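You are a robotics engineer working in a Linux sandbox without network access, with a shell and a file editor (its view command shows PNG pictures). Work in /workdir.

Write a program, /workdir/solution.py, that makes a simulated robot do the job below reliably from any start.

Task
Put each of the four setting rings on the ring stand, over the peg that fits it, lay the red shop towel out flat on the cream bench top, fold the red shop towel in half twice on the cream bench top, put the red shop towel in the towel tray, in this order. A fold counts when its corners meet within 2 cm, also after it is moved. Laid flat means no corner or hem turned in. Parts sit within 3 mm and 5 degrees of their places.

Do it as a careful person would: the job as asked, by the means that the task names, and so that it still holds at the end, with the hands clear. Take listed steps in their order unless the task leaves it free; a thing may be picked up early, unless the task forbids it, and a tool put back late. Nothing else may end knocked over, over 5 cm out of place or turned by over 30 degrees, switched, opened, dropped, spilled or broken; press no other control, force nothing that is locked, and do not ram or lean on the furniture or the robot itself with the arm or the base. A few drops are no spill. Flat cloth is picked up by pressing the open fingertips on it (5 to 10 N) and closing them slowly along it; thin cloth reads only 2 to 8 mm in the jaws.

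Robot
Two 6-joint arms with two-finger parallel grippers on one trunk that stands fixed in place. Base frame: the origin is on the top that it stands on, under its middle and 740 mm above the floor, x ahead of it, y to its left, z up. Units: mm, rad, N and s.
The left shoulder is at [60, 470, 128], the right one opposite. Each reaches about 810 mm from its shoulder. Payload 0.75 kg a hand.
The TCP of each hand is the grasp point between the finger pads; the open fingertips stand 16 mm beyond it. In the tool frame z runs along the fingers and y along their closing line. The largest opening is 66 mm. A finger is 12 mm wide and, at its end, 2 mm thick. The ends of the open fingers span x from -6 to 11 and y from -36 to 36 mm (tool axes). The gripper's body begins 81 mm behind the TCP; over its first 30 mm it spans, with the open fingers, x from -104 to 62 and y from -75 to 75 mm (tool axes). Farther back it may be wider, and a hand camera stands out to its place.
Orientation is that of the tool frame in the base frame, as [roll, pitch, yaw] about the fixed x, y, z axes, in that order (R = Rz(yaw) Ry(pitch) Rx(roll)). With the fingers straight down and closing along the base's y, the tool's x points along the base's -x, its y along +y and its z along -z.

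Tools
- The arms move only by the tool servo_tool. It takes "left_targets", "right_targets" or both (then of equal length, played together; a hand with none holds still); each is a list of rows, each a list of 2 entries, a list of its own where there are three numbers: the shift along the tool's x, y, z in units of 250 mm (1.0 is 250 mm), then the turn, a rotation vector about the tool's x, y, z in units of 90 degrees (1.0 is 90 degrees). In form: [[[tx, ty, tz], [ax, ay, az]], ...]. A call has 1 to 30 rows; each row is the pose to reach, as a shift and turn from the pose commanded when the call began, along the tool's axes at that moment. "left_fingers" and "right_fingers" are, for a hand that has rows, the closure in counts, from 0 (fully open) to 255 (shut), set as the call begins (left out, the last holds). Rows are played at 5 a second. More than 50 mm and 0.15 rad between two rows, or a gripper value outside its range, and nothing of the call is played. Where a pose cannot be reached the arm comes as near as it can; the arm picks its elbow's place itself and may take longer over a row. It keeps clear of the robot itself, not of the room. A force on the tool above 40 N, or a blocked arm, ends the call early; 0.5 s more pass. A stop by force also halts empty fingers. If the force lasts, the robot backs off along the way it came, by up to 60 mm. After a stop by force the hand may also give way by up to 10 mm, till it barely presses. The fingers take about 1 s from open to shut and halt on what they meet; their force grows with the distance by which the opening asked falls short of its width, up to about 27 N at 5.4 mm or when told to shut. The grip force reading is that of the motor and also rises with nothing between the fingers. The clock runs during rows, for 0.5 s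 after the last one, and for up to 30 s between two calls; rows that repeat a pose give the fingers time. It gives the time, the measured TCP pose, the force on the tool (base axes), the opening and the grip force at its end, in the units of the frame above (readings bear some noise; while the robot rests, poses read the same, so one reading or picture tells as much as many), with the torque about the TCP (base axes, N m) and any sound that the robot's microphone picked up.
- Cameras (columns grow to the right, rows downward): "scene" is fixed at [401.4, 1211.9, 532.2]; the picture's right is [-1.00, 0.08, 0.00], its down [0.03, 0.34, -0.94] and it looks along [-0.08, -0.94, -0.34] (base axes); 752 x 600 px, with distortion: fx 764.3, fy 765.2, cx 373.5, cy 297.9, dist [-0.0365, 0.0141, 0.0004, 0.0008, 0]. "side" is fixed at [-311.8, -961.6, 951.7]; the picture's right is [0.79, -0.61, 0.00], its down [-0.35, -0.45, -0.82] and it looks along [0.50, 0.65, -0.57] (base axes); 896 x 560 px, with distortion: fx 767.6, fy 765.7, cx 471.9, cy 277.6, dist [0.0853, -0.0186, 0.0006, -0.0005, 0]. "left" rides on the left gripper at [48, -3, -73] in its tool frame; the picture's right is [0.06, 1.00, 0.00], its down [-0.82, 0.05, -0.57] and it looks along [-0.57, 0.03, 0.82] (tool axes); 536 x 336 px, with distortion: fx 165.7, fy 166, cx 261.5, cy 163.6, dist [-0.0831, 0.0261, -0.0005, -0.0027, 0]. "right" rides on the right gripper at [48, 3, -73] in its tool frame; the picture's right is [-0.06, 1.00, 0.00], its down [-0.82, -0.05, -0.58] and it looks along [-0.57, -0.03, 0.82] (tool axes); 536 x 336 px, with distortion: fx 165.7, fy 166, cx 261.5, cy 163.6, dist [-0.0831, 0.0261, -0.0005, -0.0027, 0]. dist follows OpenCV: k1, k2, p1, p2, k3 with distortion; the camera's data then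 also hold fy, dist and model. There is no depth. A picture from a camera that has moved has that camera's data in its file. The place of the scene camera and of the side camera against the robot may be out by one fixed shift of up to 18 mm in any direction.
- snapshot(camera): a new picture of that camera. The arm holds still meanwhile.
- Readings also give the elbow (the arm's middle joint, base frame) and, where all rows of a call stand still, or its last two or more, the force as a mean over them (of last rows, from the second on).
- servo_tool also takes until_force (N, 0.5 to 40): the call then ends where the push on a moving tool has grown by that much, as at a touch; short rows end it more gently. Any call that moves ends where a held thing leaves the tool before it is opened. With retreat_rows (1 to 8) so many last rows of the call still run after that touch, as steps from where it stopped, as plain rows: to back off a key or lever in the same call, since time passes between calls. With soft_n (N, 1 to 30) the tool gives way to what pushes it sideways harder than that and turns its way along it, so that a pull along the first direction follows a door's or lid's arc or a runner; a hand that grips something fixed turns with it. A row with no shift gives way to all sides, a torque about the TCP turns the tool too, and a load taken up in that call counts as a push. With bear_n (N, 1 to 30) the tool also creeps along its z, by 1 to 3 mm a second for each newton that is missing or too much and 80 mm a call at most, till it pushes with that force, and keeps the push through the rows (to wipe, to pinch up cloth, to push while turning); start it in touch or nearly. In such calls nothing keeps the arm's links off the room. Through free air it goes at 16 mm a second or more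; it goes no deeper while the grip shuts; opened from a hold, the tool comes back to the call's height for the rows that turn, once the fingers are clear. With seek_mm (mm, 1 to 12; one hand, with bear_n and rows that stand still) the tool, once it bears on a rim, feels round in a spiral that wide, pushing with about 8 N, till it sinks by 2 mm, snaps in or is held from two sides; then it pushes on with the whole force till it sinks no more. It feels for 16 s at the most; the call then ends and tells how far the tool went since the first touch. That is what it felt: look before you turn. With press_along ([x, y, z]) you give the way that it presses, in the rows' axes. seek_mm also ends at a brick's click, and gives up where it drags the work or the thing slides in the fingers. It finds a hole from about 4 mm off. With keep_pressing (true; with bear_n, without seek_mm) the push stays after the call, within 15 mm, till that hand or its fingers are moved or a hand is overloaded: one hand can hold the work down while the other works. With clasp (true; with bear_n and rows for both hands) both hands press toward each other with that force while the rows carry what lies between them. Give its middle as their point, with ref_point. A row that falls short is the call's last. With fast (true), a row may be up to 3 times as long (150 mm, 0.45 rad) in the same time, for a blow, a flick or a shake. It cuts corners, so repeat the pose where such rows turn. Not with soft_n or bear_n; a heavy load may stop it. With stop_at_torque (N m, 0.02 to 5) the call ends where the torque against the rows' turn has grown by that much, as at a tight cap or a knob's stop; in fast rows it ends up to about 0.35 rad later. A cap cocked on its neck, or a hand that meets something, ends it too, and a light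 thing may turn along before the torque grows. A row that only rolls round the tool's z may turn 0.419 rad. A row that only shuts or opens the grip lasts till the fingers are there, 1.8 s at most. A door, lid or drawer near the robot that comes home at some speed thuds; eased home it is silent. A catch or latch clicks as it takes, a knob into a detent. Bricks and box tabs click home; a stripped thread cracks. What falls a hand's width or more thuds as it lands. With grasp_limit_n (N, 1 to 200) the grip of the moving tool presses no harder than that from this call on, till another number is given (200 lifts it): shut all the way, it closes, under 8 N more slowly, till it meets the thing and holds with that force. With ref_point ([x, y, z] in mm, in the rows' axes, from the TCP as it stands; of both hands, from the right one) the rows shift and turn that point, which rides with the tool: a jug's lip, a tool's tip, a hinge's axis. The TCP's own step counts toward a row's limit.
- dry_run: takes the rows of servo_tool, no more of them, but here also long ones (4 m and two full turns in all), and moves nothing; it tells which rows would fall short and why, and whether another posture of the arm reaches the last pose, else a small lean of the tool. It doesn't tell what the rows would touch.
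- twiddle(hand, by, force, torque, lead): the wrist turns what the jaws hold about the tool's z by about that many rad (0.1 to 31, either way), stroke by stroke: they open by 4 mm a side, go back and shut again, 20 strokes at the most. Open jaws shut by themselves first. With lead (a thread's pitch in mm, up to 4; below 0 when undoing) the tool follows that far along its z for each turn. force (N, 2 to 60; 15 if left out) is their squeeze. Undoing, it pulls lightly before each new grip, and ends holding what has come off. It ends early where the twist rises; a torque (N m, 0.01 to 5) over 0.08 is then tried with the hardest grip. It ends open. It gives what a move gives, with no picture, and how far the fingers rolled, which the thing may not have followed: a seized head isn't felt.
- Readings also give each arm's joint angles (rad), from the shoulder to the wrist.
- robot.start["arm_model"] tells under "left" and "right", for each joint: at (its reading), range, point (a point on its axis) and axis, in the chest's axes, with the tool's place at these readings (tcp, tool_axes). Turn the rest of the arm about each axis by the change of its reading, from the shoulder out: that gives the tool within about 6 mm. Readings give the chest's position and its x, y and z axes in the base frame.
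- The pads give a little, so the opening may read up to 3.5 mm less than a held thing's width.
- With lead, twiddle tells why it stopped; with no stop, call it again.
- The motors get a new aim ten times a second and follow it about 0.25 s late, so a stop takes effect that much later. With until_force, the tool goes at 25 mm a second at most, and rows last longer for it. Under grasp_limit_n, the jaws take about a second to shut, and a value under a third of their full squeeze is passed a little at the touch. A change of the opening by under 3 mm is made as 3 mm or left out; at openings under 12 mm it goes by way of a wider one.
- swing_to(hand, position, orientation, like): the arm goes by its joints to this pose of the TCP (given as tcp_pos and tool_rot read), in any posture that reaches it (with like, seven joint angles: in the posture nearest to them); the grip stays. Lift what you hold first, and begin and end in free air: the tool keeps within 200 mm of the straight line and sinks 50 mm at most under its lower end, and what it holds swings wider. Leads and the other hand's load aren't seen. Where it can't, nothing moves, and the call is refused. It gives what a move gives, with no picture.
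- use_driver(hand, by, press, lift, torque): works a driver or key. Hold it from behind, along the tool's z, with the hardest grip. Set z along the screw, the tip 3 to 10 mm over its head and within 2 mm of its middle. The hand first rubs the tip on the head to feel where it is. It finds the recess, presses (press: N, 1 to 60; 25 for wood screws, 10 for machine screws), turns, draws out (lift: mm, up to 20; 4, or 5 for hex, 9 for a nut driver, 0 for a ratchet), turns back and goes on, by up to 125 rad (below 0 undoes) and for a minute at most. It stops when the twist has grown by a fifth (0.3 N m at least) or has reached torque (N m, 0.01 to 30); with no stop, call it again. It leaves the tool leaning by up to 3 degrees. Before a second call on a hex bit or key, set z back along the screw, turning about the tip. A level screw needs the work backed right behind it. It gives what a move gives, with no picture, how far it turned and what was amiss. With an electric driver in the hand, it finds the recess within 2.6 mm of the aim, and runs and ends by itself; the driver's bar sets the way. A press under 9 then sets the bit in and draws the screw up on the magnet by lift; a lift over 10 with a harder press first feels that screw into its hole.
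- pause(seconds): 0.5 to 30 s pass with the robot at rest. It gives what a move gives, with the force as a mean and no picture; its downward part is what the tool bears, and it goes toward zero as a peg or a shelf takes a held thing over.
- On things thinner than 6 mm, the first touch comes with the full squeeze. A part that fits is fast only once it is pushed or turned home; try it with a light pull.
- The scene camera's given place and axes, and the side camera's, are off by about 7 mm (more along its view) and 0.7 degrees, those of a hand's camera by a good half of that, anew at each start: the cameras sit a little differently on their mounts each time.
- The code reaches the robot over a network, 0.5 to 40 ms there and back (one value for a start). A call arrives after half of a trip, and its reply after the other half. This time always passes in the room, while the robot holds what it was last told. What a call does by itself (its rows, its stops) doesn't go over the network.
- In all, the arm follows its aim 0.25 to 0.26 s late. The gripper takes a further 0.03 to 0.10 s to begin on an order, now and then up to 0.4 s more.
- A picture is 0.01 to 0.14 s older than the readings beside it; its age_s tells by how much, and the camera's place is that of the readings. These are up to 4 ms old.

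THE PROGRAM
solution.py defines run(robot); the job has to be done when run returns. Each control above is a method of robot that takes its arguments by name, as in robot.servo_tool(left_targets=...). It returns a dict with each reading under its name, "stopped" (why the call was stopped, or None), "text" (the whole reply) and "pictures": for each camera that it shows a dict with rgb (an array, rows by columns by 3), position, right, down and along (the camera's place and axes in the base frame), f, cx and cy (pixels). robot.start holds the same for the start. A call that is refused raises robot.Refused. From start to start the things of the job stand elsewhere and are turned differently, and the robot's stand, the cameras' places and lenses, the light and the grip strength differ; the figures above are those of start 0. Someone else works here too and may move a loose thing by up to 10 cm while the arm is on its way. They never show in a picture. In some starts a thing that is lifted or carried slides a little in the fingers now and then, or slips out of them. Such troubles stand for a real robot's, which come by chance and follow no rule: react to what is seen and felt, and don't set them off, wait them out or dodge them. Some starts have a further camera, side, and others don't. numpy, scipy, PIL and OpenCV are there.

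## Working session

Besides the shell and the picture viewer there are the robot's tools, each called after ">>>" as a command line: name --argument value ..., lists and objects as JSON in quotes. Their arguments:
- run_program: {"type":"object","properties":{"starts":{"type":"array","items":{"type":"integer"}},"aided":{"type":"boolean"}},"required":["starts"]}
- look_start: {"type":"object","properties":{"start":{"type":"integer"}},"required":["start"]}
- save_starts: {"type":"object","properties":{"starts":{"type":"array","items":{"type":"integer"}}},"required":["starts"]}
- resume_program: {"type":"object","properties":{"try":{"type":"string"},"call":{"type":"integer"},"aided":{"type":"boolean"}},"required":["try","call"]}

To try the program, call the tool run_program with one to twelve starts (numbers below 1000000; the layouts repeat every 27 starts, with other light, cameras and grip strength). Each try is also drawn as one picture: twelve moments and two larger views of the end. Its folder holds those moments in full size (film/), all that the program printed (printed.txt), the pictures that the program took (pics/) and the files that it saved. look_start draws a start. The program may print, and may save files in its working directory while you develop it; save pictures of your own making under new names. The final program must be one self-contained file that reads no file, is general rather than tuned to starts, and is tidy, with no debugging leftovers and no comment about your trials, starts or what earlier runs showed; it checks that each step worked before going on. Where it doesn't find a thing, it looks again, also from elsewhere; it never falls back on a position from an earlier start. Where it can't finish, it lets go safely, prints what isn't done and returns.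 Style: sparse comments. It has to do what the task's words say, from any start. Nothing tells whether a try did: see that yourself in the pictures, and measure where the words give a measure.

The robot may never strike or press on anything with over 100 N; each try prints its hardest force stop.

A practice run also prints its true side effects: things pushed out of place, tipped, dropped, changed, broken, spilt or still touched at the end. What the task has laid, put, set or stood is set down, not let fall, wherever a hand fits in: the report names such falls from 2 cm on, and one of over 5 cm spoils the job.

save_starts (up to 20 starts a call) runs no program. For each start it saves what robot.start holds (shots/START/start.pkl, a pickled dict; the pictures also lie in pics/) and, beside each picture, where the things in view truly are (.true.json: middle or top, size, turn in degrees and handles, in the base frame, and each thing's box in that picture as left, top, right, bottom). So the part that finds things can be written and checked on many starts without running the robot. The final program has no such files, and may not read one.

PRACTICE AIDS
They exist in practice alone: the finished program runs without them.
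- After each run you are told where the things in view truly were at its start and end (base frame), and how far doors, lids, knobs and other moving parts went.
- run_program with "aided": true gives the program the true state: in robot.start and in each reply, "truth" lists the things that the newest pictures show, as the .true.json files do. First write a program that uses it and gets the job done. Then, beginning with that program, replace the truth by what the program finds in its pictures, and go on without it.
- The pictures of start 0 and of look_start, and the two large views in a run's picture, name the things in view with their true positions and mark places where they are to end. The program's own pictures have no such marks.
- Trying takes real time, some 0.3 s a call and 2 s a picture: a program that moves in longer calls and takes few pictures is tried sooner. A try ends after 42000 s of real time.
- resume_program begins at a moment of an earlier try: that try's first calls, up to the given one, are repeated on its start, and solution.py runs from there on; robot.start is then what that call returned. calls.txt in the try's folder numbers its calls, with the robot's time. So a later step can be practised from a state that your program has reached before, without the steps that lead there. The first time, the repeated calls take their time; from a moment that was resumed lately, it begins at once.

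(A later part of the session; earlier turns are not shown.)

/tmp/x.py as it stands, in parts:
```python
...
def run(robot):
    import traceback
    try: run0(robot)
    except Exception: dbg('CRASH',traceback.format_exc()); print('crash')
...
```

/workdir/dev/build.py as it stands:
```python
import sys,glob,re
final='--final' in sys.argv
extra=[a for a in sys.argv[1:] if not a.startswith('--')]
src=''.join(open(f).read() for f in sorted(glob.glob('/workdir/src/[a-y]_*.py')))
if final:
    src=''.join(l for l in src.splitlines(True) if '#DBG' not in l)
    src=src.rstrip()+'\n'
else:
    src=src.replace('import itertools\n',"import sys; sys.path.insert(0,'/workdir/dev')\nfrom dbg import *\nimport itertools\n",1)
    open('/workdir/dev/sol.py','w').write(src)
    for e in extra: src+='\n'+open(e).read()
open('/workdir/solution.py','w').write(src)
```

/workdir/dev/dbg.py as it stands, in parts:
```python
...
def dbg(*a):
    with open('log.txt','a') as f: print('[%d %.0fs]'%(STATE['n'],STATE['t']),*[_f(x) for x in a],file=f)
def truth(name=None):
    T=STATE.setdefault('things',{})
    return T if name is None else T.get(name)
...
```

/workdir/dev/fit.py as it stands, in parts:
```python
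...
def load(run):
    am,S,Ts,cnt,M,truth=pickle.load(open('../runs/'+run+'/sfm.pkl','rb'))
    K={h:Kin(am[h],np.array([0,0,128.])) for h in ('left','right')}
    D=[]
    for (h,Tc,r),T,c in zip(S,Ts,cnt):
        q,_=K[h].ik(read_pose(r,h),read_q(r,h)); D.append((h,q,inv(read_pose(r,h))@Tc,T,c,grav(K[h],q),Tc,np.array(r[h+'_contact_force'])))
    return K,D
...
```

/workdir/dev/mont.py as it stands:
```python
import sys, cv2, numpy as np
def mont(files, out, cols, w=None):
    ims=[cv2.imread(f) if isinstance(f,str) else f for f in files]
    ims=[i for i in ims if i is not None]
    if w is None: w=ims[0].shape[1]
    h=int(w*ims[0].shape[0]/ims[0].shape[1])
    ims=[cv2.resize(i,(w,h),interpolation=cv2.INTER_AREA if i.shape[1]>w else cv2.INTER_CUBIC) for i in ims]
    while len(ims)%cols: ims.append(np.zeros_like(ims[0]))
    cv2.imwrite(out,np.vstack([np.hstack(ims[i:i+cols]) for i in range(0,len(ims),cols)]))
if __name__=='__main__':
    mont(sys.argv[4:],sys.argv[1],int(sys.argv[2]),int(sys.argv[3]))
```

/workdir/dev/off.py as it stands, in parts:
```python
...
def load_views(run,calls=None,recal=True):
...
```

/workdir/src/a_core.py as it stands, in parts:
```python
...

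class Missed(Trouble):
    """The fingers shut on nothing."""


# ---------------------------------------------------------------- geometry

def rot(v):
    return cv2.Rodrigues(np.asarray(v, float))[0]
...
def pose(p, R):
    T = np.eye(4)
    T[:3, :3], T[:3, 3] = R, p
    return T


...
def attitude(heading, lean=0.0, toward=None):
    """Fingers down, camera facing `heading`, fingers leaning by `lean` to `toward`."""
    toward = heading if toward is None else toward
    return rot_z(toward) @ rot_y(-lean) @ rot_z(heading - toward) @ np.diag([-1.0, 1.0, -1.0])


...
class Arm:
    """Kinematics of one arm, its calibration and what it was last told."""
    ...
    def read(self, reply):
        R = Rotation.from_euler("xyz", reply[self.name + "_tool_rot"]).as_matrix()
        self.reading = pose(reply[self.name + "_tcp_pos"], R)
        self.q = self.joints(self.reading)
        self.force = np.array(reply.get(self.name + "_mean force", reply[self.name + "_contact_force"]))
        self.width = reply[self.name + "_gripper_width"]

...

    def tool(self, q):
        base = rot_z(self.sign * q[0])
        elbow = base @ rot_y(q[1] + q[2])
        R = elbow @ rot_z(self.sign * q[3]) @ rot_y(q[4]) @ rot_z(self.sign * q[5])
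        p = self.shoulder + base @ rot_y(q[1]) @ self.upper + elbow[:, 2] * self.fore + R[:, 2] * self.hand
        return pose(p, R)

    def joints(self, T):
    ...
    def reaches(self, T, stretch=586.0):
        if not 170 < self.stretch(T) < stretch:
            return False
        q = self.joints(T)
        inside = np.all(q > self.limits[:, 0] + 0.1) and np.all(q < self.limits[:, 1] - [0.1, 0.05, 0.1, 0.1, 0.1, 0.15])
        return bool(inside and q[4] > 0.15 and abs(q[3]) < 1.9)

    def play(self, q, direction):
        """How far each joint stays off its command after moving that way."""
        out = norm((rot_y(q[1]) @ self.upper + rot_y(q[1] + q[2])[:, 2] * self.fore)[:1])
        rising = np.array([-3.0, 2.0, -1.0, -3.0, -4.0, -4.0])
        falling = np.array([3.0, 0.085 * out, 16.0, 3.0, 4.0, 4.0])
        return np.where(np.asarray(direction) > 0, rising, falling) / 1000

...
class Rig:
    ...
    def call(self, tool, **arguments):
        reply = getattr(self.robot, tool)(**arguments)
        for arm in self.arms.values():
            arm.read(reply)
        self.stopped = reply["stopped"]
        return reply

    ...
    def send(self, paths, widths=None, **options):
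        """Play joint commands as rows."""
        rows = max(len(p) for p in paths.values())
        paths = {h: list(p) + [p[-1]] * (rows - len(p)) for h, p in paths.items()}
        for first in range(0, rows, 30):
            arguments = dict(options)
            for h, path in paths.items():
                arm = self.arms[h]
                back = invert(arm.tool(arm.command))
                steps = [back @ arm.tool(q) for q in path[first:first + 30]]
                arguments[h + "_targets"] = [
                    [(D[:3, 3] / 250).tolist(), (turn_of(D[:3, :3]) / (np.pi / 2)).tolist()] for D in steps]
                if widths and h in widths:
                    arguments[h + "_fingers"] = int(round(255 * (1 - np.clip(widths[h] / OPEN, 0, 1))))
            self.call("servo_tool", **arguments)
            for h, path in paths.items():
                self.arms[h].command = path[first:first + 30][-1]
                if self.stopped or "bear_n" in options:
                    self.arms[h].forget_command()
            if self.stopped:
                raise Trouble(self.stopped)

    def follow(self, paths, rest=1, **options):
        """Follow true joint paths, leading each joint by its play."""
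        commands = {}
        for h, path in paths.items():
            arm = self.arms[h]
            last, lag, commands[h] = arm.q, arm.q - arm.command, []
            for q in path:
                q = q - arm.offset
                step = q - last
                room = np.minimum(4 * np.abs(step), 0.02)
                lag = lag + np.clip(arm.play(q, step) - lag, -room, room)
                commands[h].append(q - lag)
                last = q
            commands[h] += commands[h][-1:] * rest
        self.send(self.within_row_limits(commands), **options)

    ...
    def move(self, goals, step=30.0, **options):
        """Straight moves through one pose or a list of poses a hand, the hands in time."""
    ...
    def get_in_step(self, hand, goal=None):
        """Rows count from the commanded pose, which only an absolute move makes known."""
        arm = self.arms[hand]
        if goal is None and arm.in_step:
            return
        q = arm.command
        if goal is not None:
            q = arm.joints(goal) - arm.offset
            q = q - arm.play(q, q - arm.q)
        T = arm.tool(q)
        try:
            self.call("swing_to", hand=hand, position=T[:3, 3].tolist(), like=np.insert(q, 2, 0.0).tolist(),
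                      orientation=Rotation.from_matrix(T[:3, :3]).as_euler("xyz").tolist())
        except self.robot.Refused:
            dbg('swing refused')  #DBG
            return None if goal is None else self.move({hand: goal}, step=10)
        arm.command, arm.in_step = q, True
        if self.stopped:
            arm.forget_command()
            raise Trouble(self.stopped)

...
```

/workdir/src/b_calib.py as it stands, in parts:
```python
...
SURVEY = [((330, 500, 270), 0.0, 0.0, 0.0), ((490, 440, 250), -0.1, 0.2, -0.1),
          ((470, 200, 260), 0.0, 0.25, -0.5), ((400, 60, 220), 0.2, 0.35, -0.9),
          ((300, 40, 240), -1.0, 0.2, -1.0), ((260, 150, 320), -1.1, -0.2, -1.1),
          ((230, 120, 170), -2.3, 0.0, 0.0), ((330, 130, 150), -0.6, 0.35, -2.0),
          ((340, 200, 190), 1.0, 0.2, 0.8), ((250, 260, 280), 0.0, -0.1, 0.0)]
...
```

View /workdir/start0/pics/000_scene.png

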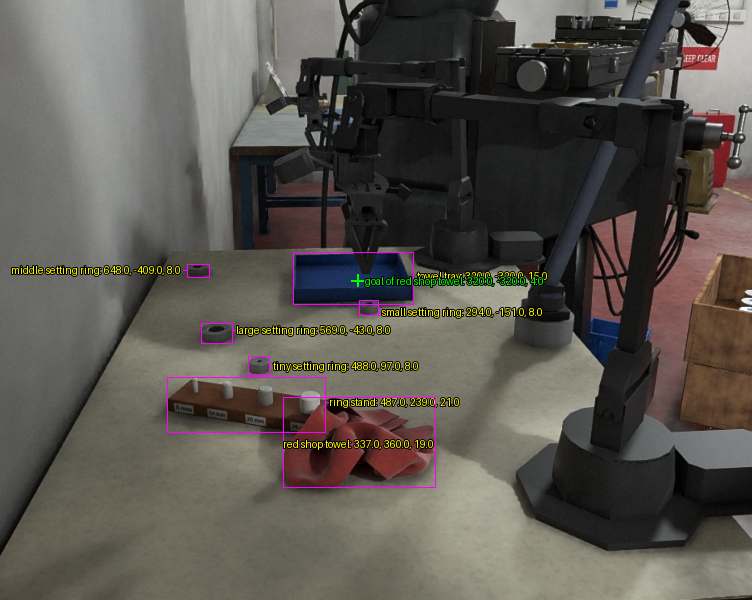

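View /tmp/m.png

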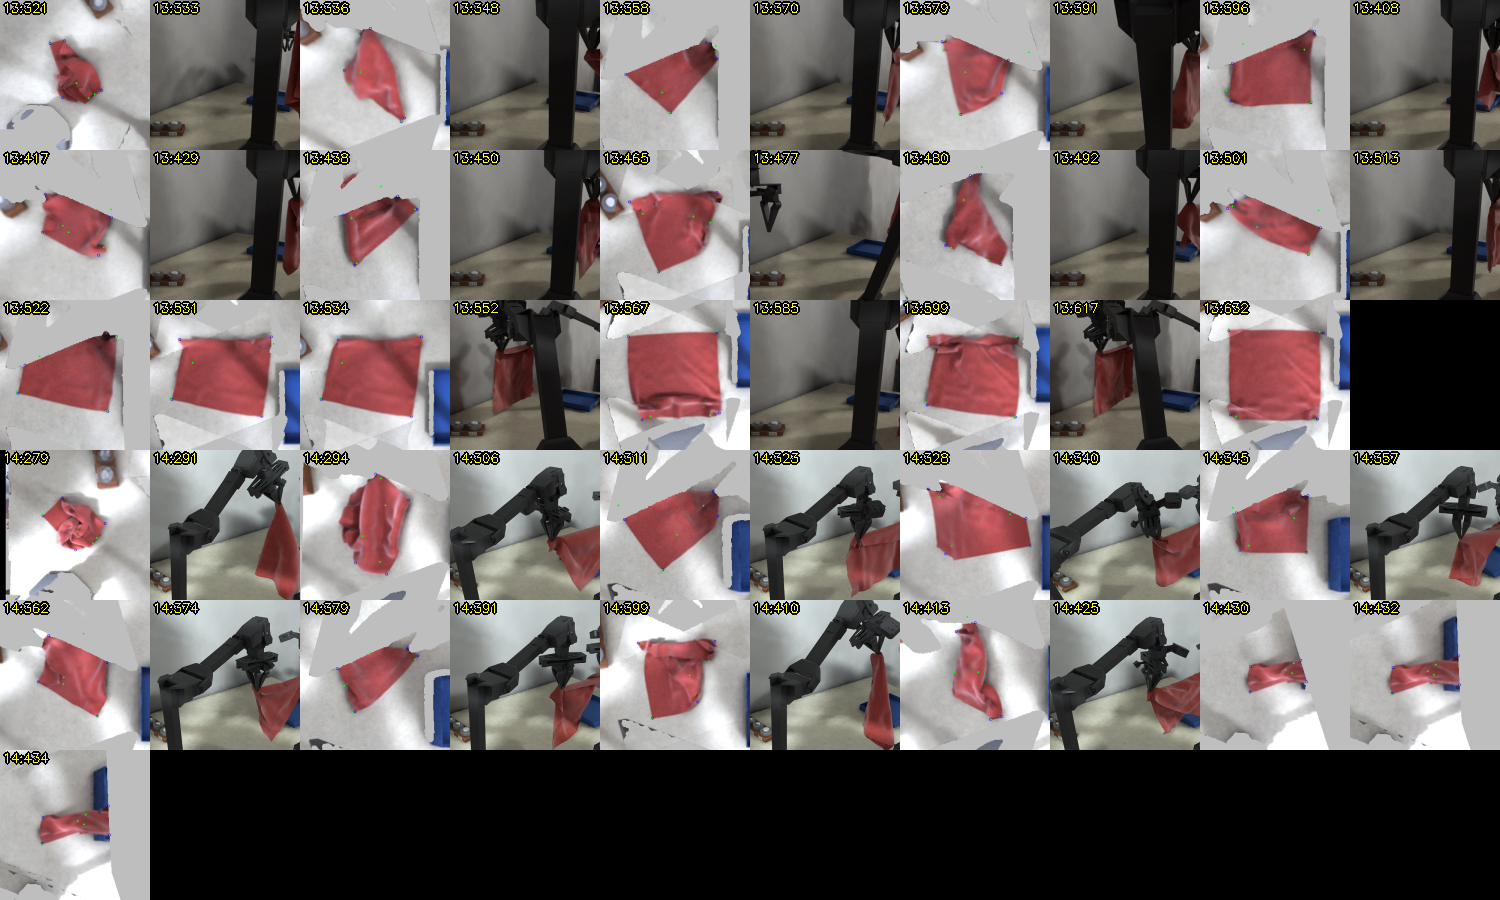

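```bash
cd /workdir && cat dev/lay.py dev/layouts.py; head -c 600 runs/036_start13/log.txt; grep -h checkpoint runs/036_start13/log.txt; python3 - <<'E'
import pickle
s=pickle.load(open('/workdir/shots/0/start.pkl','rb'))
print(s['arm_model']['left']['range'])
E
```

```text
from vis import *
import json,glob
from mont import mont
def things(s):
    T={}
    for s2 in (s%27,s%27+27):
      for f in glob.glob(f'/workdir/shots/{s2}/pics/*.true.json'):
        for t in json.load(open(f))['things']: T[t['name']+('_top' if 'top' in t else '')]=t
    return T
if __name__=='__main__':
  ims=[]
  for s in range(27):
    T=things(s); im=np.full((300,460,3),255,np.uint8); px=lambda x,y:(int(230-y/3.1),int(255-x/3.1))
    def rect(c,sz,yaw,col,th=-1):
        a=np.radians(yaw);R=np.array([[np.cos(a),-np.sin(a)],[np.sin(a),np.cos(a)]])
        P=np.array([px(*(c[:2]+R@(np.array(k)*sz[:2]/2))) for k in ((1,1),(1,-1),(-1,-1),(-1,1))]); cv2.fillPoly(im,[P],col) if th<0 else cv2.polylines(im,[P],True,col)
    b=T['cream bench top_top']; rect(np.array(b['top']),np.array(b['size']),b['yaw'],(200,225,230))
    for n,col in (('towel tray',(200,80,0)),('ring stand',(20,70,130))): t=T[n]; rect(np.array(t['centre']),np.array(t['size']),t['yaw'],col)
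    cv2.circle(im,px(*T['red shop towel']['centre'][:2]),28,(0,0,220),1)
    for n in ('tiny','small','middle','large'): t=T[n+' setting ring']; cv2.circle(im,px(*t['centre'][:2]),int(t['size'][0]/6.2),(90,90,90),-1)
    for y in (470,-470):
        cv2.circle(im,px(60,y),int(135/3.1),(0,0,0),-1)
        for r in (579,712): cv2.circle(im,px(60,y),int(r/3.1),(0,150,0),1)
    cv2.circle(im,px(0,0),18,(0,0,0),-1); rect(np.array([-10,230]),np.array([0,300]),0,(255,0,255),1)
    cv2.putText(im,str(s),(5,20),0,0.7,(0,0,0),2); ims.append(im)
  mont(ims,'/tmp/m.png',5,400)
import pickle, json, glob
for s in range(40):
    d=pickle.load(open(f'shots/{s}/start.pkl','rb'))
    T={}
    for f in glob.glob(f'shots/{s}/pics/*.true.json'):
        for t in json.load(open(f))['things']:
            T[t['name']+('_top' if 'top' in t else '')]=t
    def c(n): 
        t=T.get(n)
        if t is None: return '-'
        p=t.get('centre',t.get('top'))
        return '(%d,%d)'%(p[0],p[1])+(('y%d'%t['yaw']) if 'ring stand' in n or 'tray' in n or 'bench' in n else '')+(str([int(x) for x in t['size']]) if 'ring stand' in n or 'tray' in n or 'bench' in n else ('d%d'%t['size'][0] if 'size' in t else ''))
    print(s,list(d['pictures']),[int(x) for x in d['pictures']['scene']['position']],'st',c('ring stand'),*[c(n+' setting ring') for n in ('tiny','small','middle','large')],'tw',c('red shop towel'),T['red shop towel']['lies_open'],T['red shop towel']['top_z'],'tray',c('towel tray'),c('cream bench top_top'), [n for n in T if not any(k in n for k in ('ring','towel','bench'))])
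[0 0s] 22:08:59
[66 74s] calib 28 2839 median 0.50 good 0.91
[66 74s] calib 14 4918 median 0.46 good 0.92
[66 74s] calib 4 4918 median 0.46 good 0.92
[66 74s] across 2071 [[-15.61   0.73  -6.33  54.03  31.64   6.     2.13   4.08 -10.57  -1.8    2.26   1.38]
 [ 26.48   8.24  -4.56 -79.53  19.91 -48.59  -0.03  -2.04  -0.02   3.44  -6.72  -5.63]]
[66 74s] cal True
[66 74s] []
[68 88s] ring at [ 398.5 -548.    16. ] [np.float64(0.99), np.float64(0.4), np.float64(0.3), 0.0]
[70 90s] pick tiny right lean 0.00 share 0.99 shift [0.36 0.54 0.  ]
[72 93s]     creep [-0.68 -0.43  0.16] 0.15 F [1.3 0.3 2.[257 392s] checkpoint 257 22:15:25
[459 778s] checkpoint 459 22:33:46
[526 920s] checkpoint 526 22:40:43
[561 982s] checkpoint 561 22:43:32
[593 1043s] checkpoint 593 22:46:15
[626 1106s] checkpoint 626 22:49:01
[[-3.05433, 3.05433], [-1.81514, 1.22173], [0.0, 0.0], [0.03491, 3.10669], [-3.05433, 3.05433], [-1.8326, 2.19911], [-3.05433, 3.05433]]
```

```bash
cd /workdir/dev && python3 lay.py
```

```text
(no output)
```

View /tmp/m.png

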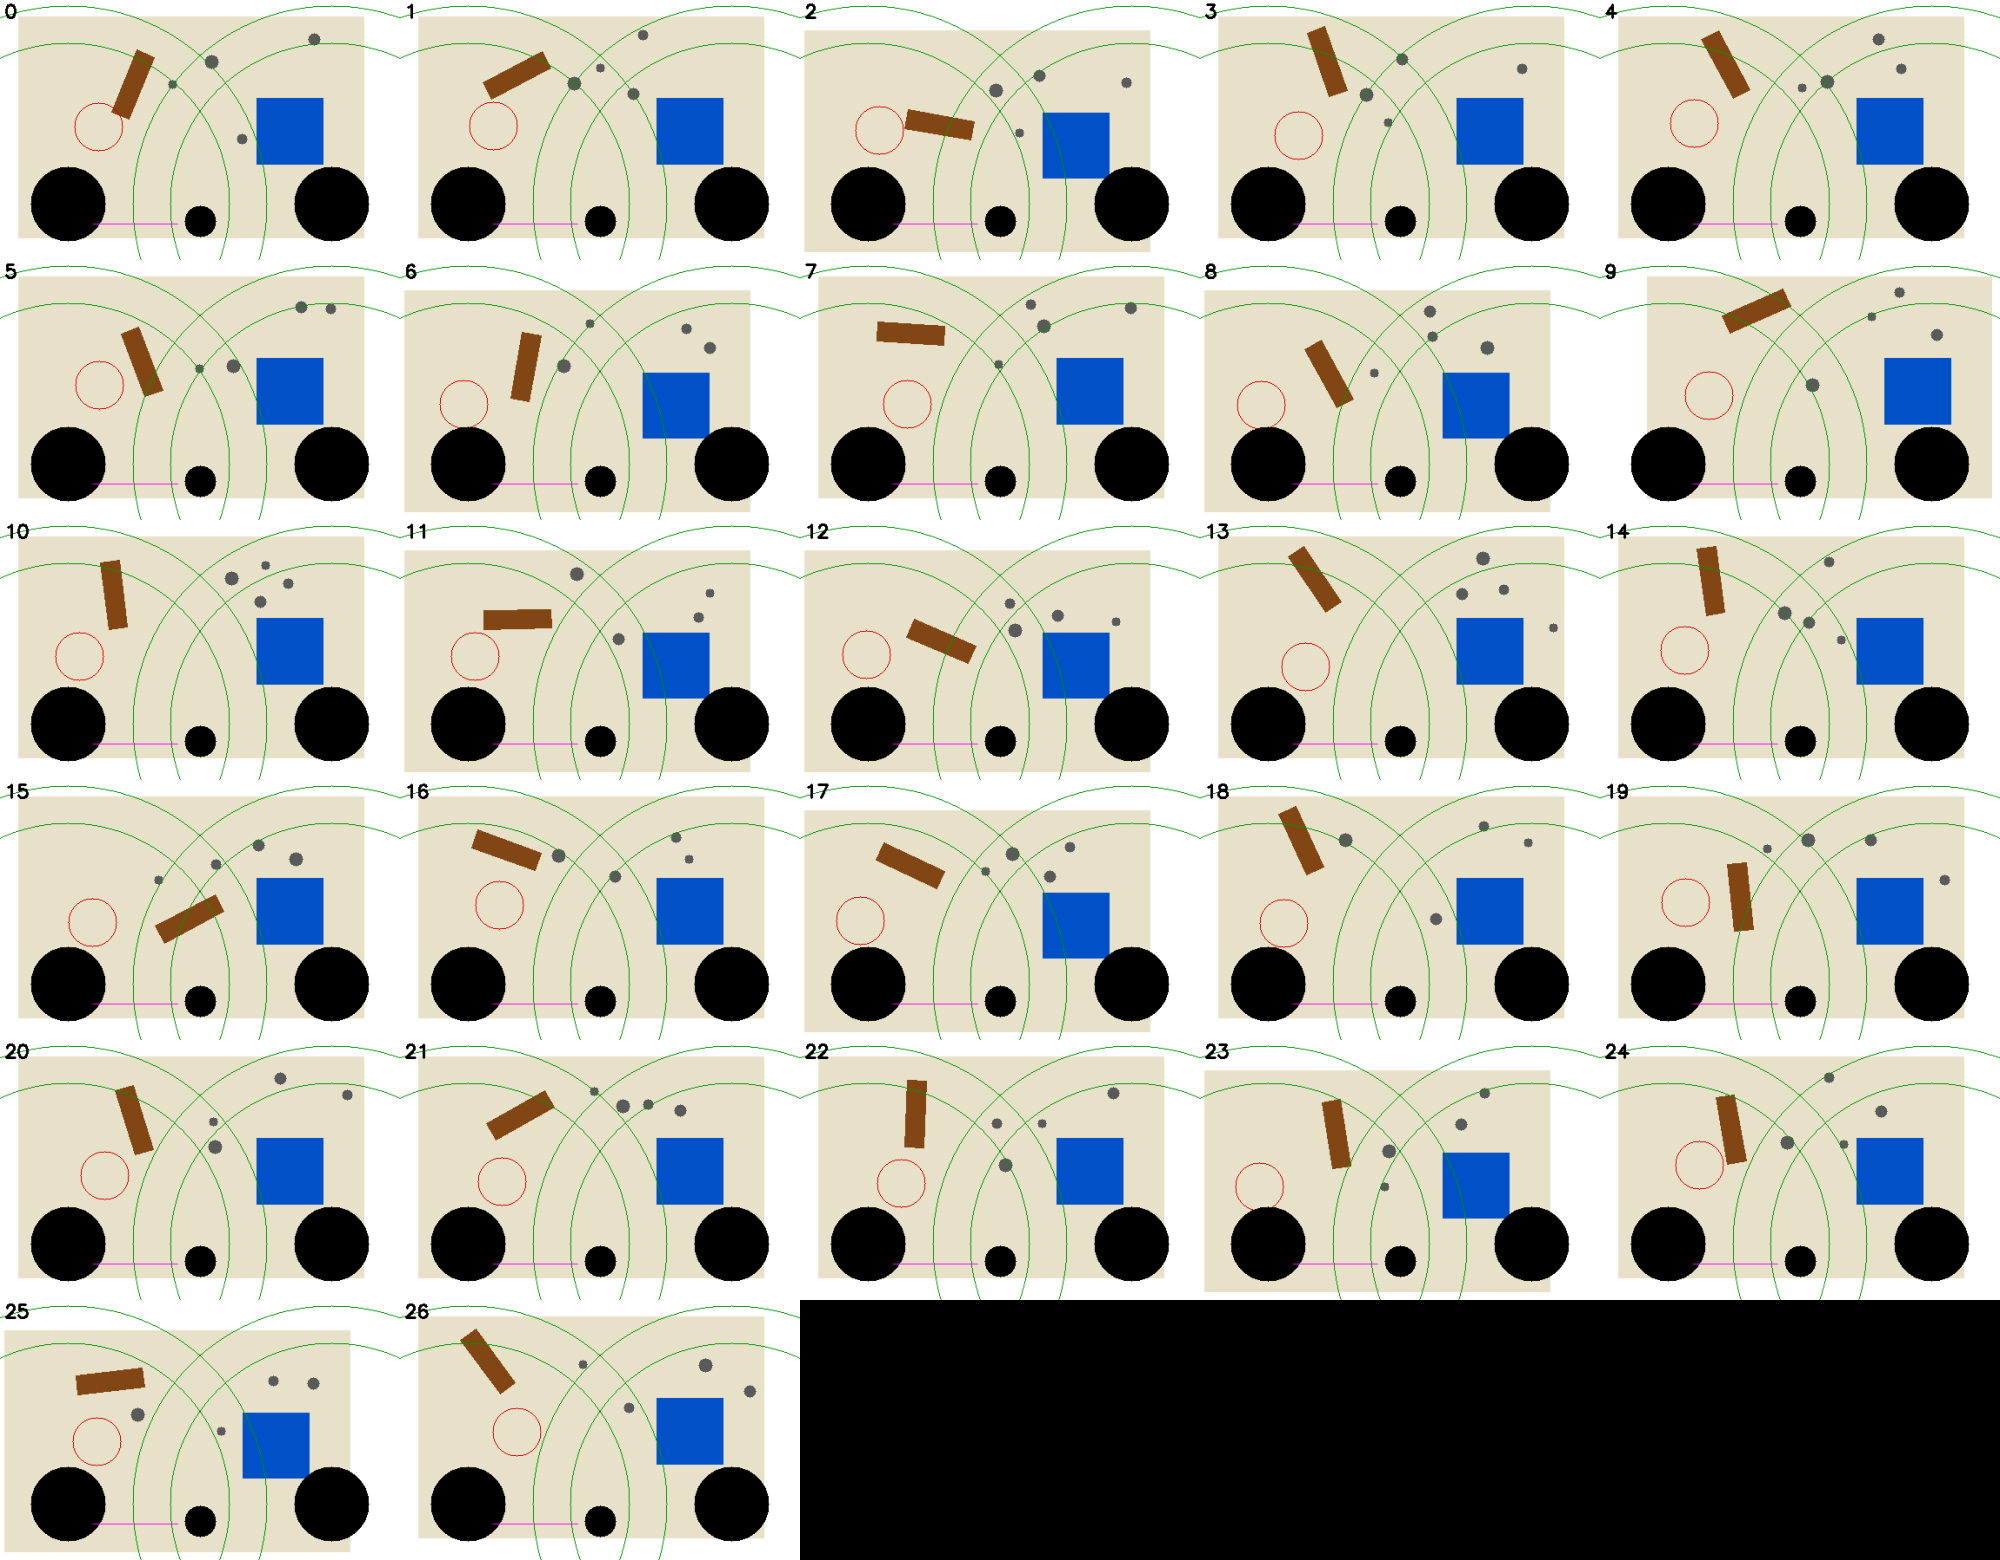

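```bash
cd /workdir/runs && for s in 1 3 4 7 10 13 14 16 18 22; do echo "== $s"; grep -E ' pick |pressed [0-9]|pushed home|TROUBLE|  stand |RINGS' 036_start$s/log.txt | awk '/RINGS/{exit} {print}' | sed -E 's/share.*//; s/\[([0-9]+) [0-9]+s\]/\1/; s/ +/ /g' | cut -c1-80 | head -24 | grep -v ' stand \[' | tr '\n' ';'; echo; done
```

```text
== 1
70 pick tiny left lean 30.00 ;83 pressed 1.50 [-0.25 -0.37 -1.49] [0.2 0.4 4.8];92 pick small right lean 35.00 ;109 pick small left lean 0.00 ;122 pressed 1.50 [ 0.43 -0.18 -2.56] [ 0.4 0.2 15.2];131 pick middle right lean 0.00 ;148 pick middle left lean 0.00 ;161 pressed 1.50 [-0.61 -0.34 -2.28] [-2.8 2.6 15.7];169 pick large left lean 0.00 ;182 pressed 1.50 [-0.85 -0.12 -1.58] [-5.9 0.7 14.2];
== 3
70 pick tiny left lean 0.00 ;83 pressed 1.50 [-0.44 -0.36 1.29] [-2.6 1. 12.6];92 pick small right lean 0.00 ;92 TROUBLE the small ring has moved;97 pick middle left lean 35.00 ;110 pressed 1.50 [ 1.13 -0.45 20.1 ] [-4.2 3.6 6.2];111 pressed 2.50 [ 1.72 0. 15.6 ] [-3.3 1.6 8.8];112 pressed 3.00 [ 1.92 -0.1 15.6 ] [-3.5 1.2 8.3];119 pushed home 21.62;120 TROUBLE the middle ring sits high on its peg;126 pick large left lean 20.00 ;139 pressed 1.50 [ 3.58 -0.98 17.57] [ 0.5 -0.2 7.6];140 pressed 2.50 [ 4.01 -1.25 17.56] [-4. 1.9 14. ];141 pressed 3.00 [ 4.31 -1.45 17.46] [-0.4 0.5 11.4];143 TROUBLE the large ring doesn't go on its peg;155 pick small right lean 0.00 ;172 pick small left lean 0.00 ;185 pressed 1.50 [-1.17 -1.11 4.94] [0.5 0.5 1. ];186 pressed 2.50 [-1.14 -1.21 2.28] [-1.9 2.1 14.2];188 TROUBLE can't find the middle ring;
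== 4
70 pick tiny left lean 15.00 ;76 TROUBLE stopped in row 12 (left hand): the held thing left the tool; the comm;86 pick small right lean 0.00 ;103 pick small left lean 0.00 ;116 pressed 1.50 [-2.84 0.17 -2.06] [ 0.1 0.9 14.2];125 pick middle right lean 20.00 ;142 pick middle left lean 0.00 ;148 TROUBLE stopped in row 6 (left hand): the held thing left the tool; the comm;158 pick large right lean 5.00 ;164 TROUBLE stopped in row 8 (right hand): the held thing left the tool; the com;174 pick tiny left lean 15.00 ;187 pressed 1.50 [ 3.95 -0.25 -0.55] [-0.5 -1.1 10.4];195 pick middle left lean 0.00 ;201 TROUBLE missed the middle ring;206 pick large right lean 0.00 ;223 pick large left lean 0.00 ;236 pressed 1.50 [-0.5 0.64 -1.49] [-2.6 1.4 14.9];244 pick middle left lean 0.00 ;257 pressed 1.50 [ 0.25 -0.85 -1.89] [ 0.9 0.5 11.4];
== 7
71 pick tiny left lean 5.00 ;77 TROUBLE stopped in row 6 (left hand): the held thing left the tool; the comma;87 pick small right lean 30.00 ;104 pick small left lean 0.00 ;117 pressed 1.50 [ 0.89 -0.65 18.88] [-4.1 2. 16.3];118 pressed 2.50 [ 0.92 -0.37 13.37] [-5.4 3.5 11.2];119 pressed 3.00 [ 1.12 -0.49 12.59] [-5.3 3.3 11.3];126 pushed home 7.48;127 TROUBLE the small ring sits high on its peg;134 pick middle right lean 0.00 ;140 TROUBLE stopped in row 23 (right hand): the held thing left the tool; the co;149 pick large right lean 5.00 ;166 pick large left lean 0.00 ;179 pressed 1.50 [10.91 -2.12 22.77] [-2.6 -0.7 6.1];180 pressed 2.50 [11.5 -1.98 22.02] [ 1.1 -1.2 12.9];181 pressed 3.00 [11.71 -1.47 21.84] [ 0.6 -0.9 14.6];183 TROUBLE the large ring doesn't go on its peg;194 pick tiny left lean 0.00 ;207 pressed 1.50 [-0.27 0.88 -0.01] [ 0.8 1.1 15.9];209 TROUBLE can't find the small ring;343 pick middle right lean 0.00 ;
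== 10
70 pick tiny right lean 15.00 ;87 pick tiny left lean 0.00 ;93 TROUBLE stopped in row 7 (left hand): the held thing left the tool; the comma;103 pick small right lean 0.00 ;120 pick small left lean 0.00 ;133 pressed 1.50 [-0.67 0.25 1.84] [-3.1 1.9 15. ];142 pick middle right lean 0.00 ;159 pick middle left lean 0.00 ;172 pressed 1.50 [ 0.61 -0.32 15.54] [-3. 2. 12.4];173 pressed 2.50 [ 1.01 -0.82 14.65] [-1.1 1.1 13.3];174 pressed 3.00 [ 0.42 -0.91 11.25] [-2.6 0.5 5.1];181 pushed home 10.39;182 TROUBLE the middle ring sits high on its peg;189 pick large right lean 20.00 ;206 pick large left lean 0.00 ;219 pressed 1.50 [0.58 0.28 2.71] [ 6.2 -1.3 9.9];227 pick tiny left lean 0.00 ;240 pressed 1.50 [-0.1 0.47 -0.24] [-2.4 0.3 15.6];242 TROUBLE can't find the middle ring;370 TROUBLE can't find the middle ring;
== 13
70 pick tiny right lean 0.00 ;88 pick tiny left lean 15.00 ;101 pressed 1.50 [0.89 1.21 1.32] [-2.8 3. 15.6];110 pick small right lean 0.00 ;127 pick small left lean 0.00 ;140 pressed 1.50 [0.67 0.87 2. ] [ 1.1 -0.3 15.6];149 pick middle right lean 0.00 ;166 pick middle left lean 0.00 ;179 pressed 1.50 [0.52 0.08 0.29] [-0.3 0.2 16.8];188 pick large right lean 15.00 ;205 pick large left lean 0.00 ;211 TROUBLE stopped in row 12 (left hand): the held thing left the tool; the com;220 pick large left lean 0.00 ;227 TROUBLE the large ring has slipped;238 pick large left lean 0.00 ;251 pressed 1.50 [-0.67 0.35 -0. ] [-1.4 0.1 16.8];
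== 14
71 pick tiny left lean 30.00 ;84 pressed 1.50 [-0.52 -1.06 7.67] [0.5 0. 0.5];85 pressed 2.50 [ 0.33 -1.38 0.76] [-7.1 0.7 13.7];94 pick small right lean 35.00 ;100 TROUBLE stopped in row 7 (right hand): the held thing left the tool; the com;109 pick middle right lean 0.00 ;126 pick middle left lean 0.00 ;139 pressed 1.50 [-0.98 0.34 0.65] [-1.5 1.3 11.1];147 pick large left lean 0.00 ;153 TROUBLE missed the large ring;158 pick small right lean 20.00 ;175 pick small left lean 10.00 ;188 pressed 1.50 [ 0.12 -0.6 0.25] [-1.7 -0.4 12.8];196 pick large left lean 5.00 ;209 pressed 1.50 [-0.09 0.23 0.23] [ 0.2 -1.6 7.4];
== 16
70 pick tiny right lean 0.00 ;87 pick tiny left lean 0.00 ;100 pressed 1.50 [-0.96 0.03 0.53] [-2.5 0.9 17.3];109 pick small right lean 0.00 ;126 pick small left lean 0.00 ;139 pressed 1.50 [0.09 0.1 0.45] [-2.4 1.2 15.5];148 pick middle right lean 0.00 ;165 pick middle left lean 0.00 ;178 pressed 1.50 [ 1.38 -0.47 0.81] [-1.2 0.7 1.8];186 pick large left lean 0.00 ;199 pressed 1.50 [-0.06 0.09 0.44] [-1.5 0.5 7.5];
== 18
70 pick tiny right lean 0.00 ;76 TROUBLE missed the tiny ring;80 pick small right lean 5.00 ;97 pick small left lean 0.00 ;110 pressed 1.50 [ 1.05 0.26 -1.82] [-4.2 1. 15. ];119 pick middle right lean 0.00 ;136 pick middle left lean 0.00 ;150 pressed 1.50 [ 0.87 -0.24 -3.08] [-3.4 0.4 11.8];158 pick large left lean 15.00 ;165 TROUBLE the ring stand has moved;239 pick tiny right lean 0.00 ;256 pick tiny left lean 0.00 ;269 pressed 1.50 [-0.3 -0.83 -2.81] [-1.9 2.1 16.3];277 pick large left lean 15.00 ;284 TROUBLE the ring stand has moved;358 pick large left lean 20.00 ;365 TROUBLE the large ring has slipped;376 pick large left lean 20.00 ;
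== 22
70 pick tiny right lean 0.00 ;87 pick tiny left lean 0.00 ;100 pressed 1.50 [ 0.19 0.66 -2.32] [-2.1 0. 14.1];108 pick small left lean 15.00 ;121 pressed 1.50 [ 0.6 -0.8 -2.23] [0.4 0. 8.7];130 pick middle right lean 0.00 ;147 pick middle left lean 0.00 ;160 pressed 1.50 [-0.68 -0.49 -2.6 ] [-3. 0.5 12.3];170 pick large left lean 10.00 ;183 pressed 1.50 [-0.15 -0.81 -1.24] [-1.3 1.2 14.8];
```

```bash
cd /workdir/runs && grep -E '^\[(17[0-9]|18[0-3]) ' 036_start7/log.txt | cut -c1-170; echo; grep -E '^\[(10[4-9]|11[0-9]|13[0-9]|14[0-3]) ' 036_start3/log.txt | cut -c1-170; cd ../dev; cat off.py; python3 - <<'E'
from off import *
for s,r in ((3,(100,160)),(7,(110,185)),(10,(165,190))):
    for v in load_views('036_start%d'%s):
        if r[0]<=v.call<=r[1]:
            print(s,v.call,{k.split()[0]:np.round(t['centre'],0).tolist() for k,t in v.truth.items() if 'ring' in k})
E
```

```text
[170 263s]     creep [-0.36  0.19  0.03] 0.27 F [ 0.3 -0.6  2.4]
[171 264s]   width 53.30 D 54.00 [ 0.4  -0.    0.16]
[173 269s]   hold 2.74 [-0.39  0.    2.34] [-0.12  0.01 -0.08] w 52.60
[173 269s]   stand [ 0.69 -0.34  0.  ] 63 0.95
[175 272s]     creep [ 4.52  0.12 -3.65] 0.29 F [ 5.3 -1.8 -1.3]
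[176 273s]     creep [ 0.55 -1.35 -2.45] 0.75 F [ 6.1 -0.6 -1.2]
[177 274s]     creep [-2.05  0.04 -2.34] 0.27 F [ 7.1 -0.7 -2.6]
[178 275s]     creep [ 9.73 -1.9   2.89] 0.88 F [-7.1  0.2  7. ]
[179 279s]   pressed 1.50 [10.91 -2.12 22.77] [-2.6 -0.7  6.1]
[180 283s]   pressed 2.50 [11.5  -1.98 22.02] [ 1.1 -1.2 12.9]
[181 288s]   pressed 3.00 [11.71 -1.47 21.84] [ 0.6 -0.9 14.6]
[183 290s] TROUBLE the large ring doesn't go on its peg

[104 150s]   hold 3.39 [-2.63 -0.    5.53] [-0.1   0.69 -0.09] w 45.20
[104 150s]   stand [ 0.97 -0.28 -0.  ] 57 0.95
[106 152s]     creep [-1.44  0.31 -4.73] 0.51 F [1.6 0.1 0.6]
[107 153s]     creep [-0.63  0.13 -0.84] 0.40 F [-0.9  0.4 -0.4]
[108 154s]     creep [0.9  0.78 1.68] 0.38 F [ 1.1 -0.8  0.1]
[109 155s]     creep [ 0.62 -0.97  1.52] 0.10 F [-1.4  1.4  2.3]
[110 160s]   pressed 1.50 [ 1.13 -0.45 20.1 ] [-4.2  3.6  6.2]
[111 164s]   pressed 2.50 [ 1.72  0.   15.6 ] [-3.3  1.6  8.8]
[112 168s]   pressed 3.00 [ 1.92 -0.1  15.6 ] [-3.5  1.2  8.3]
[117 175s]     creep [-0.66 -0.06 -2.19] 0.44 F [ 1.5 -0.2  0.7]
[118 176s]     creep [ 0.99 -0.43  2.03] 0.52 F [ 2.4 -0.1  4. ]
[119 177s]   pushed home 21.62
[130 191s]     creep [ 0.83 -0.59 -0.04] 0.37 F [0.1 0.1 0.9]
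[131 193s]   width 52.70 D 54.00 [-0.5   0.81  1.42]
[133 198s]   hold 3.14 [-1.2  -0.    3.02] [0.15 0.32 0.09] w 52.70
[133 198s]   stand [ 0.7  -0.06 -0.01] 25 0.83
[135 200s]     creep [-1.3  -0.14 -7.06] 0.72 F [ 9.5 -2.7 -1.5]
[136 201s]     creep [-0.09  0.95 -1.69] 0.38 F [ 9.1 -2.7 -2.5]
[137 202s]     creep [-0.44  1.12 -5.06] 0.44 F [-3.5  0.4  0.7]
[138 203s]     creep [-0.33  0.03  0.75] 0.38 F [ 0.9 -0.4 -4. ]
[139 207s]   pressed 1.50 [ 3.58 -0.98 17.57] [ 0.5 -0.2  7.6]
[140 212s]   pressed 2.50 [ 4.01 -1.25 17.56] [-4.   1.9 14. ]
[141 216s]   pressed 3.00 [ 4.31 -1.45 17.46] [-0.4  0.5 11.4]
[143 218s] TROUBLE the large ring doesn't go on its peg
from sol import *
import json
from mont import mont
class FakeArm:
    def __init__(s,n): s.name=n
def load_views(run,calls=None,recal=True):
    run='/workdir/runs/'+run if not run.startswith('/') else run
    out=[]; f=open(run+'/views.pkl','rb'); arms=None
    if os.path.exists(run+'/calib.pkl') and recal:
        c=pickle.load(open(run+'/calib.pkl','rb')); arms={}
        for h,d in c['arms'].items(): a=Arm.__new__(Arm); a.__dict__.update(d); arms[h]=a
        qs={k:q for k,h,q in c['q']}
    import glob
    files={h:sorted([x for x in glob.glob(run+'/pics/*_%s.png'%h) if not os.path.basename(x).startswith('000_')],key=lambda x:int(os.path.basename(x).split('_')[0])) for h in HANDS}
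    while True:
        try: d=pickle.load(f)
        except EOFError: break
        name=files[d['hand']].pop(0) if files[d['hand']] else None
        if calls is not None and d['call'] not in calls: continue
        v=View.__new__(View); im=cv2.imdecode(d['png'],1) if 'png' in d else cv2.imread(name)
        if im is None: continue
        v.rgb=np.ascontiguousarray(im[...,::-1]); v.K=d['K']; v.dist=d['dist']; v.T=d['T']; v.tool=d['tool']; v.q=d['q']; v.width=d['width']; v.bench=None; v.call=d['call']; v.truth=d['truth']
        v.arm=arms[d['hand']] if arms else FakeArm(d['hand'])
        if arms and v.call in qs: v.q=qs[v.call]; v.place()
        out.append(v)
    return out
def crop(v,p,half=40,k=6,lines=(),img=None):
    u=np.round(v.project(p)).astype(int); im=cv2.copyMakeBorder(v.rgb[...,::-1] if img is None else img,400,400,400,400,0)
    u=np.clip(u,-200,700)
    o=cv2.resize(im[u[1]-half+400:u[1]+half+400,u[0]-half+400:u[0]+half+400],None,fx=k,fy=k,interpolation=cv2.INTER_CUBIC)
    for P in lines:
        for x in (v.project(P)-u+half+0.5)*k-0.5:
            if np.abs(x).max()<5000: cv2.circle(o,(int(round(x[0])),int(round(x[1]))),1,(0,255,0),-1)
    return o
def circ(c,r,z,n=24): return at(np.array(c)[:2]+r*way(np.arange(n)*2*np.pi/n),z)
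3 104 {'ring': [571.0, 260.0, 21.0], 'tiny': [483.0, 230.0, 28.0], 'small': [470.0, -408.0, 8.0], 'middle': [581.0, 267.0, 83.0], 'large': [450.0, 118.0, 8.0]}
3 124 {'ring': [571.0, 259.0, 21.0], 'tiny': [484.0, 230.0, 28.0], 'small': [470.0, -408.0, 8.0], 'middle': [590.0, 266.0, 44.0], 'large': [450.0, 118.0, 8.0]}
3 126 {'ring': [571.0, 259.0, 21.0], 'tiny': [484.0, 230.0, 28.0], 'small': [470.0, -408.0, 8.0], 'middle': [590.0, 266.0, 44.0], 'large': [450.0, 118.0, 8.0]}
3 133 {'ring': [571.0, 259.0, 21.0], 'tiny': [484.0, 230.0, 28.0], 'small': [470.0, -408.0, 8.0], 'middle': [590.0, 266.0, 44.0], 'large': [665.0, 283.0, 80.0]}
3 153 {'ring': [572.0, 259.0, 21.0], 'tiny': [485.0, 230.0, 28.0], 'small': [470.0, -408.0, 8.0], 'middle': [591.0, 265.0, 44.0], 'large': [578.0, 407.0, 8.0]}
3 155 {'ring': [572.0, 259.0, 21.0], 'tiny': [485.0, 230.0, 28.0], 'small': [470.0, -408.0, 8.0], 'middle': [591.0, 265.0, 44.0], 'large': [578.0, 407.0, 8.0]}
7 111 {'ring': [527.0, 318.0, 21.0], 'tiny': [348.0, 106.0, 8.0], 'small': [542.0, 250.0, 87.0], 'middle': [618.0, -465.0, 8.0], 'large': [552.0, -157.0, 8.0]}
7 132 {'ring': [528.0, 317.0, 21.0], 'tiny': [348.0, 106.0, 8.0], 'small': [525.0, 277.0, 28.0], 'middle': [618.0, -465.0, 8.0], 'large': [552.0, -157.0, 8.0]}
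7 134 {'ring': [528.0, 317.0, 21.0], 'tiny': [348.0, 106.0, 8.0], 'small': [525.0, 277.0, 28.0], 'middle': [618.0, -465.0, 8.0], 'large': [552.0, -157.0, 8.0]}
7 147 {'ring': [528.0, 317.0, 21.0], 'tiny': [348.0, 106.0, 8.0], 'small': [525.0, 277.0, 28.0], 'middle': [397.0, -86.0, 8.0], 'large': [552.0, -157.0, 8.0]}
7 149 {'ring': [528.0, 317.0, 21.0], 'tiny': [348.0, 106.0, 8.0], 'small': [525.0, 277.0, 28.0], 'middle': [397.0, -86.0, 8.0], 'large': [552.0, -157.0, 8.0]}
7 164 {'ring': [528.0, 317.0, 21.0], 'tiny': [348.0, 106.0, 8.0], 'small': [525.0, 277.0, 28.0], 'middle': [376.0, -66.0, 8.0], 'large': [244.0, 56.0, 8.0]}
7 166 {'ring': [528.0, 317.0, 21.0], 'tiny': [348.0, 106.0, 8.0], 'small': [525.0, 277.0, 28.0], 'middle': [376.0, -66.0, 8.0], 'large': [244.0, 56.0, 8.0]}
7 173 {'ring': [528.0, 317.0, 21.0], 'tiny': [348.0, 106.0, 8.0], 'small': [525.0, 277.0, 28.0], 'middle': [376.0, -66.0, 8.0], 'large': [558.0, 369.0, 82.0]}
10 166 {'ring': [524.0, 305.0, 21.0], 'tiny': [374.0, 79.0, 8.0], 'small': [484.0, 300.0, 28.0], 'middle': [577.0, 305.0, 85.0], 'large': [581.0, -113.0, 8.0]}
10 187 {'ring': [524.0, 305.0, 21.0], 'tiny': [374.0, 79.0, 8.0], 'small': [484.0, 300.0, 28.0], 'middle': [542.0, 308.0, 28.0], 'large': [581.0, -113.0, 8.0]}
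10 189 {'ring': [524.0, 305.0, 21.0], 'tiny': [374.0, 79.0, 8.0], 'small': [484.0, 300.0, 28.0], 'middle': [542.0, 308.0, 28.0], 'large': [581.0, -113.0, 8.0]}
```

```bash
cd /workdir && python3 - <<'E'
import re
def sub(f,a,b,n=1):
    s=open(f).read(); assert s.count(a)>=1,(f,a); open(f,'w').write(s.replace(a,b,n))
f='src/a_core.py'
sub(f,'''        q = self.joints(T)
        inside = np.all(q > self.limits[:, 0] + 0.1) and np.all(q < self.limits[:, 1] - [0.1, 0.05, 0.1, 0.1, 0.1, 0.15])
        return bool(inside and q[4] > 0.15 and abs(q[3]) < 1.9)
''','''        q, margin = self.joints(T) - self.offset, np.array([0.1, 0.05, 0.1, 0.1, 0.08, 0.18])
        inside = np.all(q > self.limits[:, 0] + margin) and np.all(q < self.limits[:, 1] - margin)
        return bool(inside and q[4] > 0.15 and abs(q[3]) < 1.9)

    def can_follow(self, route):
        """Whether all poses are in reach, without a joint having to swing round between them."""
        q = np.array([self.joints(T) for T in route])
        return all(self.reaches(T, 600) for T in route[1:]) and np.abs(np.diff(q, axis=0)).max() < 2.0
''')
sub(f,'''    def tool(self, q):
''','''    def strayed(self):
        lag = self.q - self.command
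        return np.any(lag < self.play(self.q, 1) - 0.03) or np.any(lag > self.play(self.q, -1) + 0.03)

    def tool(self, q):
''')
sub(f,'''        reply = getattr(self.robot, tool)(**arguments)
        for arm''','''        try:
            reply = getattr(self.robot, tool)(**arguments)
        except self.robot.Refused as refusal:
            raise Refusal(str(refusal))
        for arm''')
sub(f,'''class Missed(Trouble):
    """The fingers shut on nothing."""
''','''class Missed(Trouble):
    """The fingers shut on nothing."""


class Refusal(Trouble):
    """The robot would not make a move."""
''')
sub(f,"        except self.robot.Refused:\n            dbg('swing refused')","        except Refusal:\n            dbg('swing refused')")
sub(f,'''                if self.stopped or "bear_n" in options:
''','''                dbg_stray(self.arms[h], options)  #DBG
                if self.stopped or "bear_n" in options or self.arms[h].strayed():
''')
sub(f,'''                step = q - last
''','''                step = q - last
                if np.abs(step).max() > 1.0:
                    raise Refusal("the wrist can't follow that way")
''')
f='src/b_calib.py'
sub(f,'((260, 150, 320), -1.1, -0.2, -1.1)','((260, 150, 300), -1.1, -0.15, -1.1)')
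open('dev/dbg.py','a').write('''
def dbg_stray(a,options):
    if 'bear_n' not in options and a.strayed(): dbg('STRAYED',a.name,((a.q-a.command)*1000).round(),'q',a.q,'F',a.force)
''')
E
grep -E 'stand \[' runs/036_start18/log.txt | cut -c1-100; cd dev; python3 - <<'E'
import subprocess; subprocess.run('python3 build.py',shell=True)
from off import *
s=pickle.load(open('/workdir/shots/0/start.pkl','rb'))
a=Arm('left',s)
for rise in (0,-40):
  print([ (a.reaches(T),round(a.joints(T)[4],2)) for (x,y,z),h,l,t in SURVEY for T in [pose([x,y,z+rise],attitude(h,l,t))]])
E
```

```text
[104 153s]   stand [-0.34  0.35  0.01] 52 0.93
[144 217s]   stand [ 0.67 -0.05  0.  ] 40 0.98
[165 249s]   stand [ 0.01 -0.58 -0.  ] 9 0.24
[263 389s]   stand [-0.39  0.38  0.01] 78 0.81
[284 422s]   stand [-1.16  1.19 -0.03] 11 0.33
[383 559s]   stand [-2.43  2.88 -0.03] 20 0.74
[464 665s]   stand [-2.08  2.25 -0.03] 24 0.75
[545 774s]   stand [ 0.16 -2.12  0.02] 22 0.73
[626 882s]   stand [-2.05  2.03 -0.03] 24 0.83
[707 989s]   stand [-2.24  2.38 -0.03] 25 0.78
[(True, np.float64(1.69)), (True, np.float64(1.46)), (True, np.float64(1.51)), (True, np.float64(1.29)), (True, np.float64(1.52)), (True, np.float64(2.02)), (True, np.float64(1.4)), (True, np.float64(1.23)), (True, np.float64(1.48)), (True, np.float64(1.79))]
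[(True, np.float64(1.56)), (True, np.float64(1.32)), (True, np.float64(1.37)), (True, np.float64(1.16)), (True, np.float64(1.38)), (True, np.float64(1.87)), (True, np.float64(1.28)), (True, np.float64(1.12)), (True, np.float64(1.35)), (True, np.float64(1.66))]
```

```bash
cd /workdir/dev; python3 - <<'E'
from off import *
V=load_views('036_start18',calls={165,284,383,144})
ims=[]
for v in V:
    t=v.truth['ring stand']; print(v.call,t['centre'],t['yaw'],v.eye)
    ims.append(cv2.resize(v.rgb[...,::-1],None,fx=1.4,fy=1.4))
cv2.imwrite('/tmp/m.png',np.vstack([np.hstack(ims[:2]),np.hstack(ims[2:4])]))
E
```

```text
144 [573.0, 352.0, 21.0] 25.0 [578.1  356.91 158.4 ]
165 [574.0, 353.0, 21.0] 25.0 [617.8  366.1  143.28]
284 [574.0, 352.0, 21.0] 26.0 [618.77 365.25 141.67]
383 [574.0, 352.0, 21.0] 26.0 [596.83 384.92 139.38]
```

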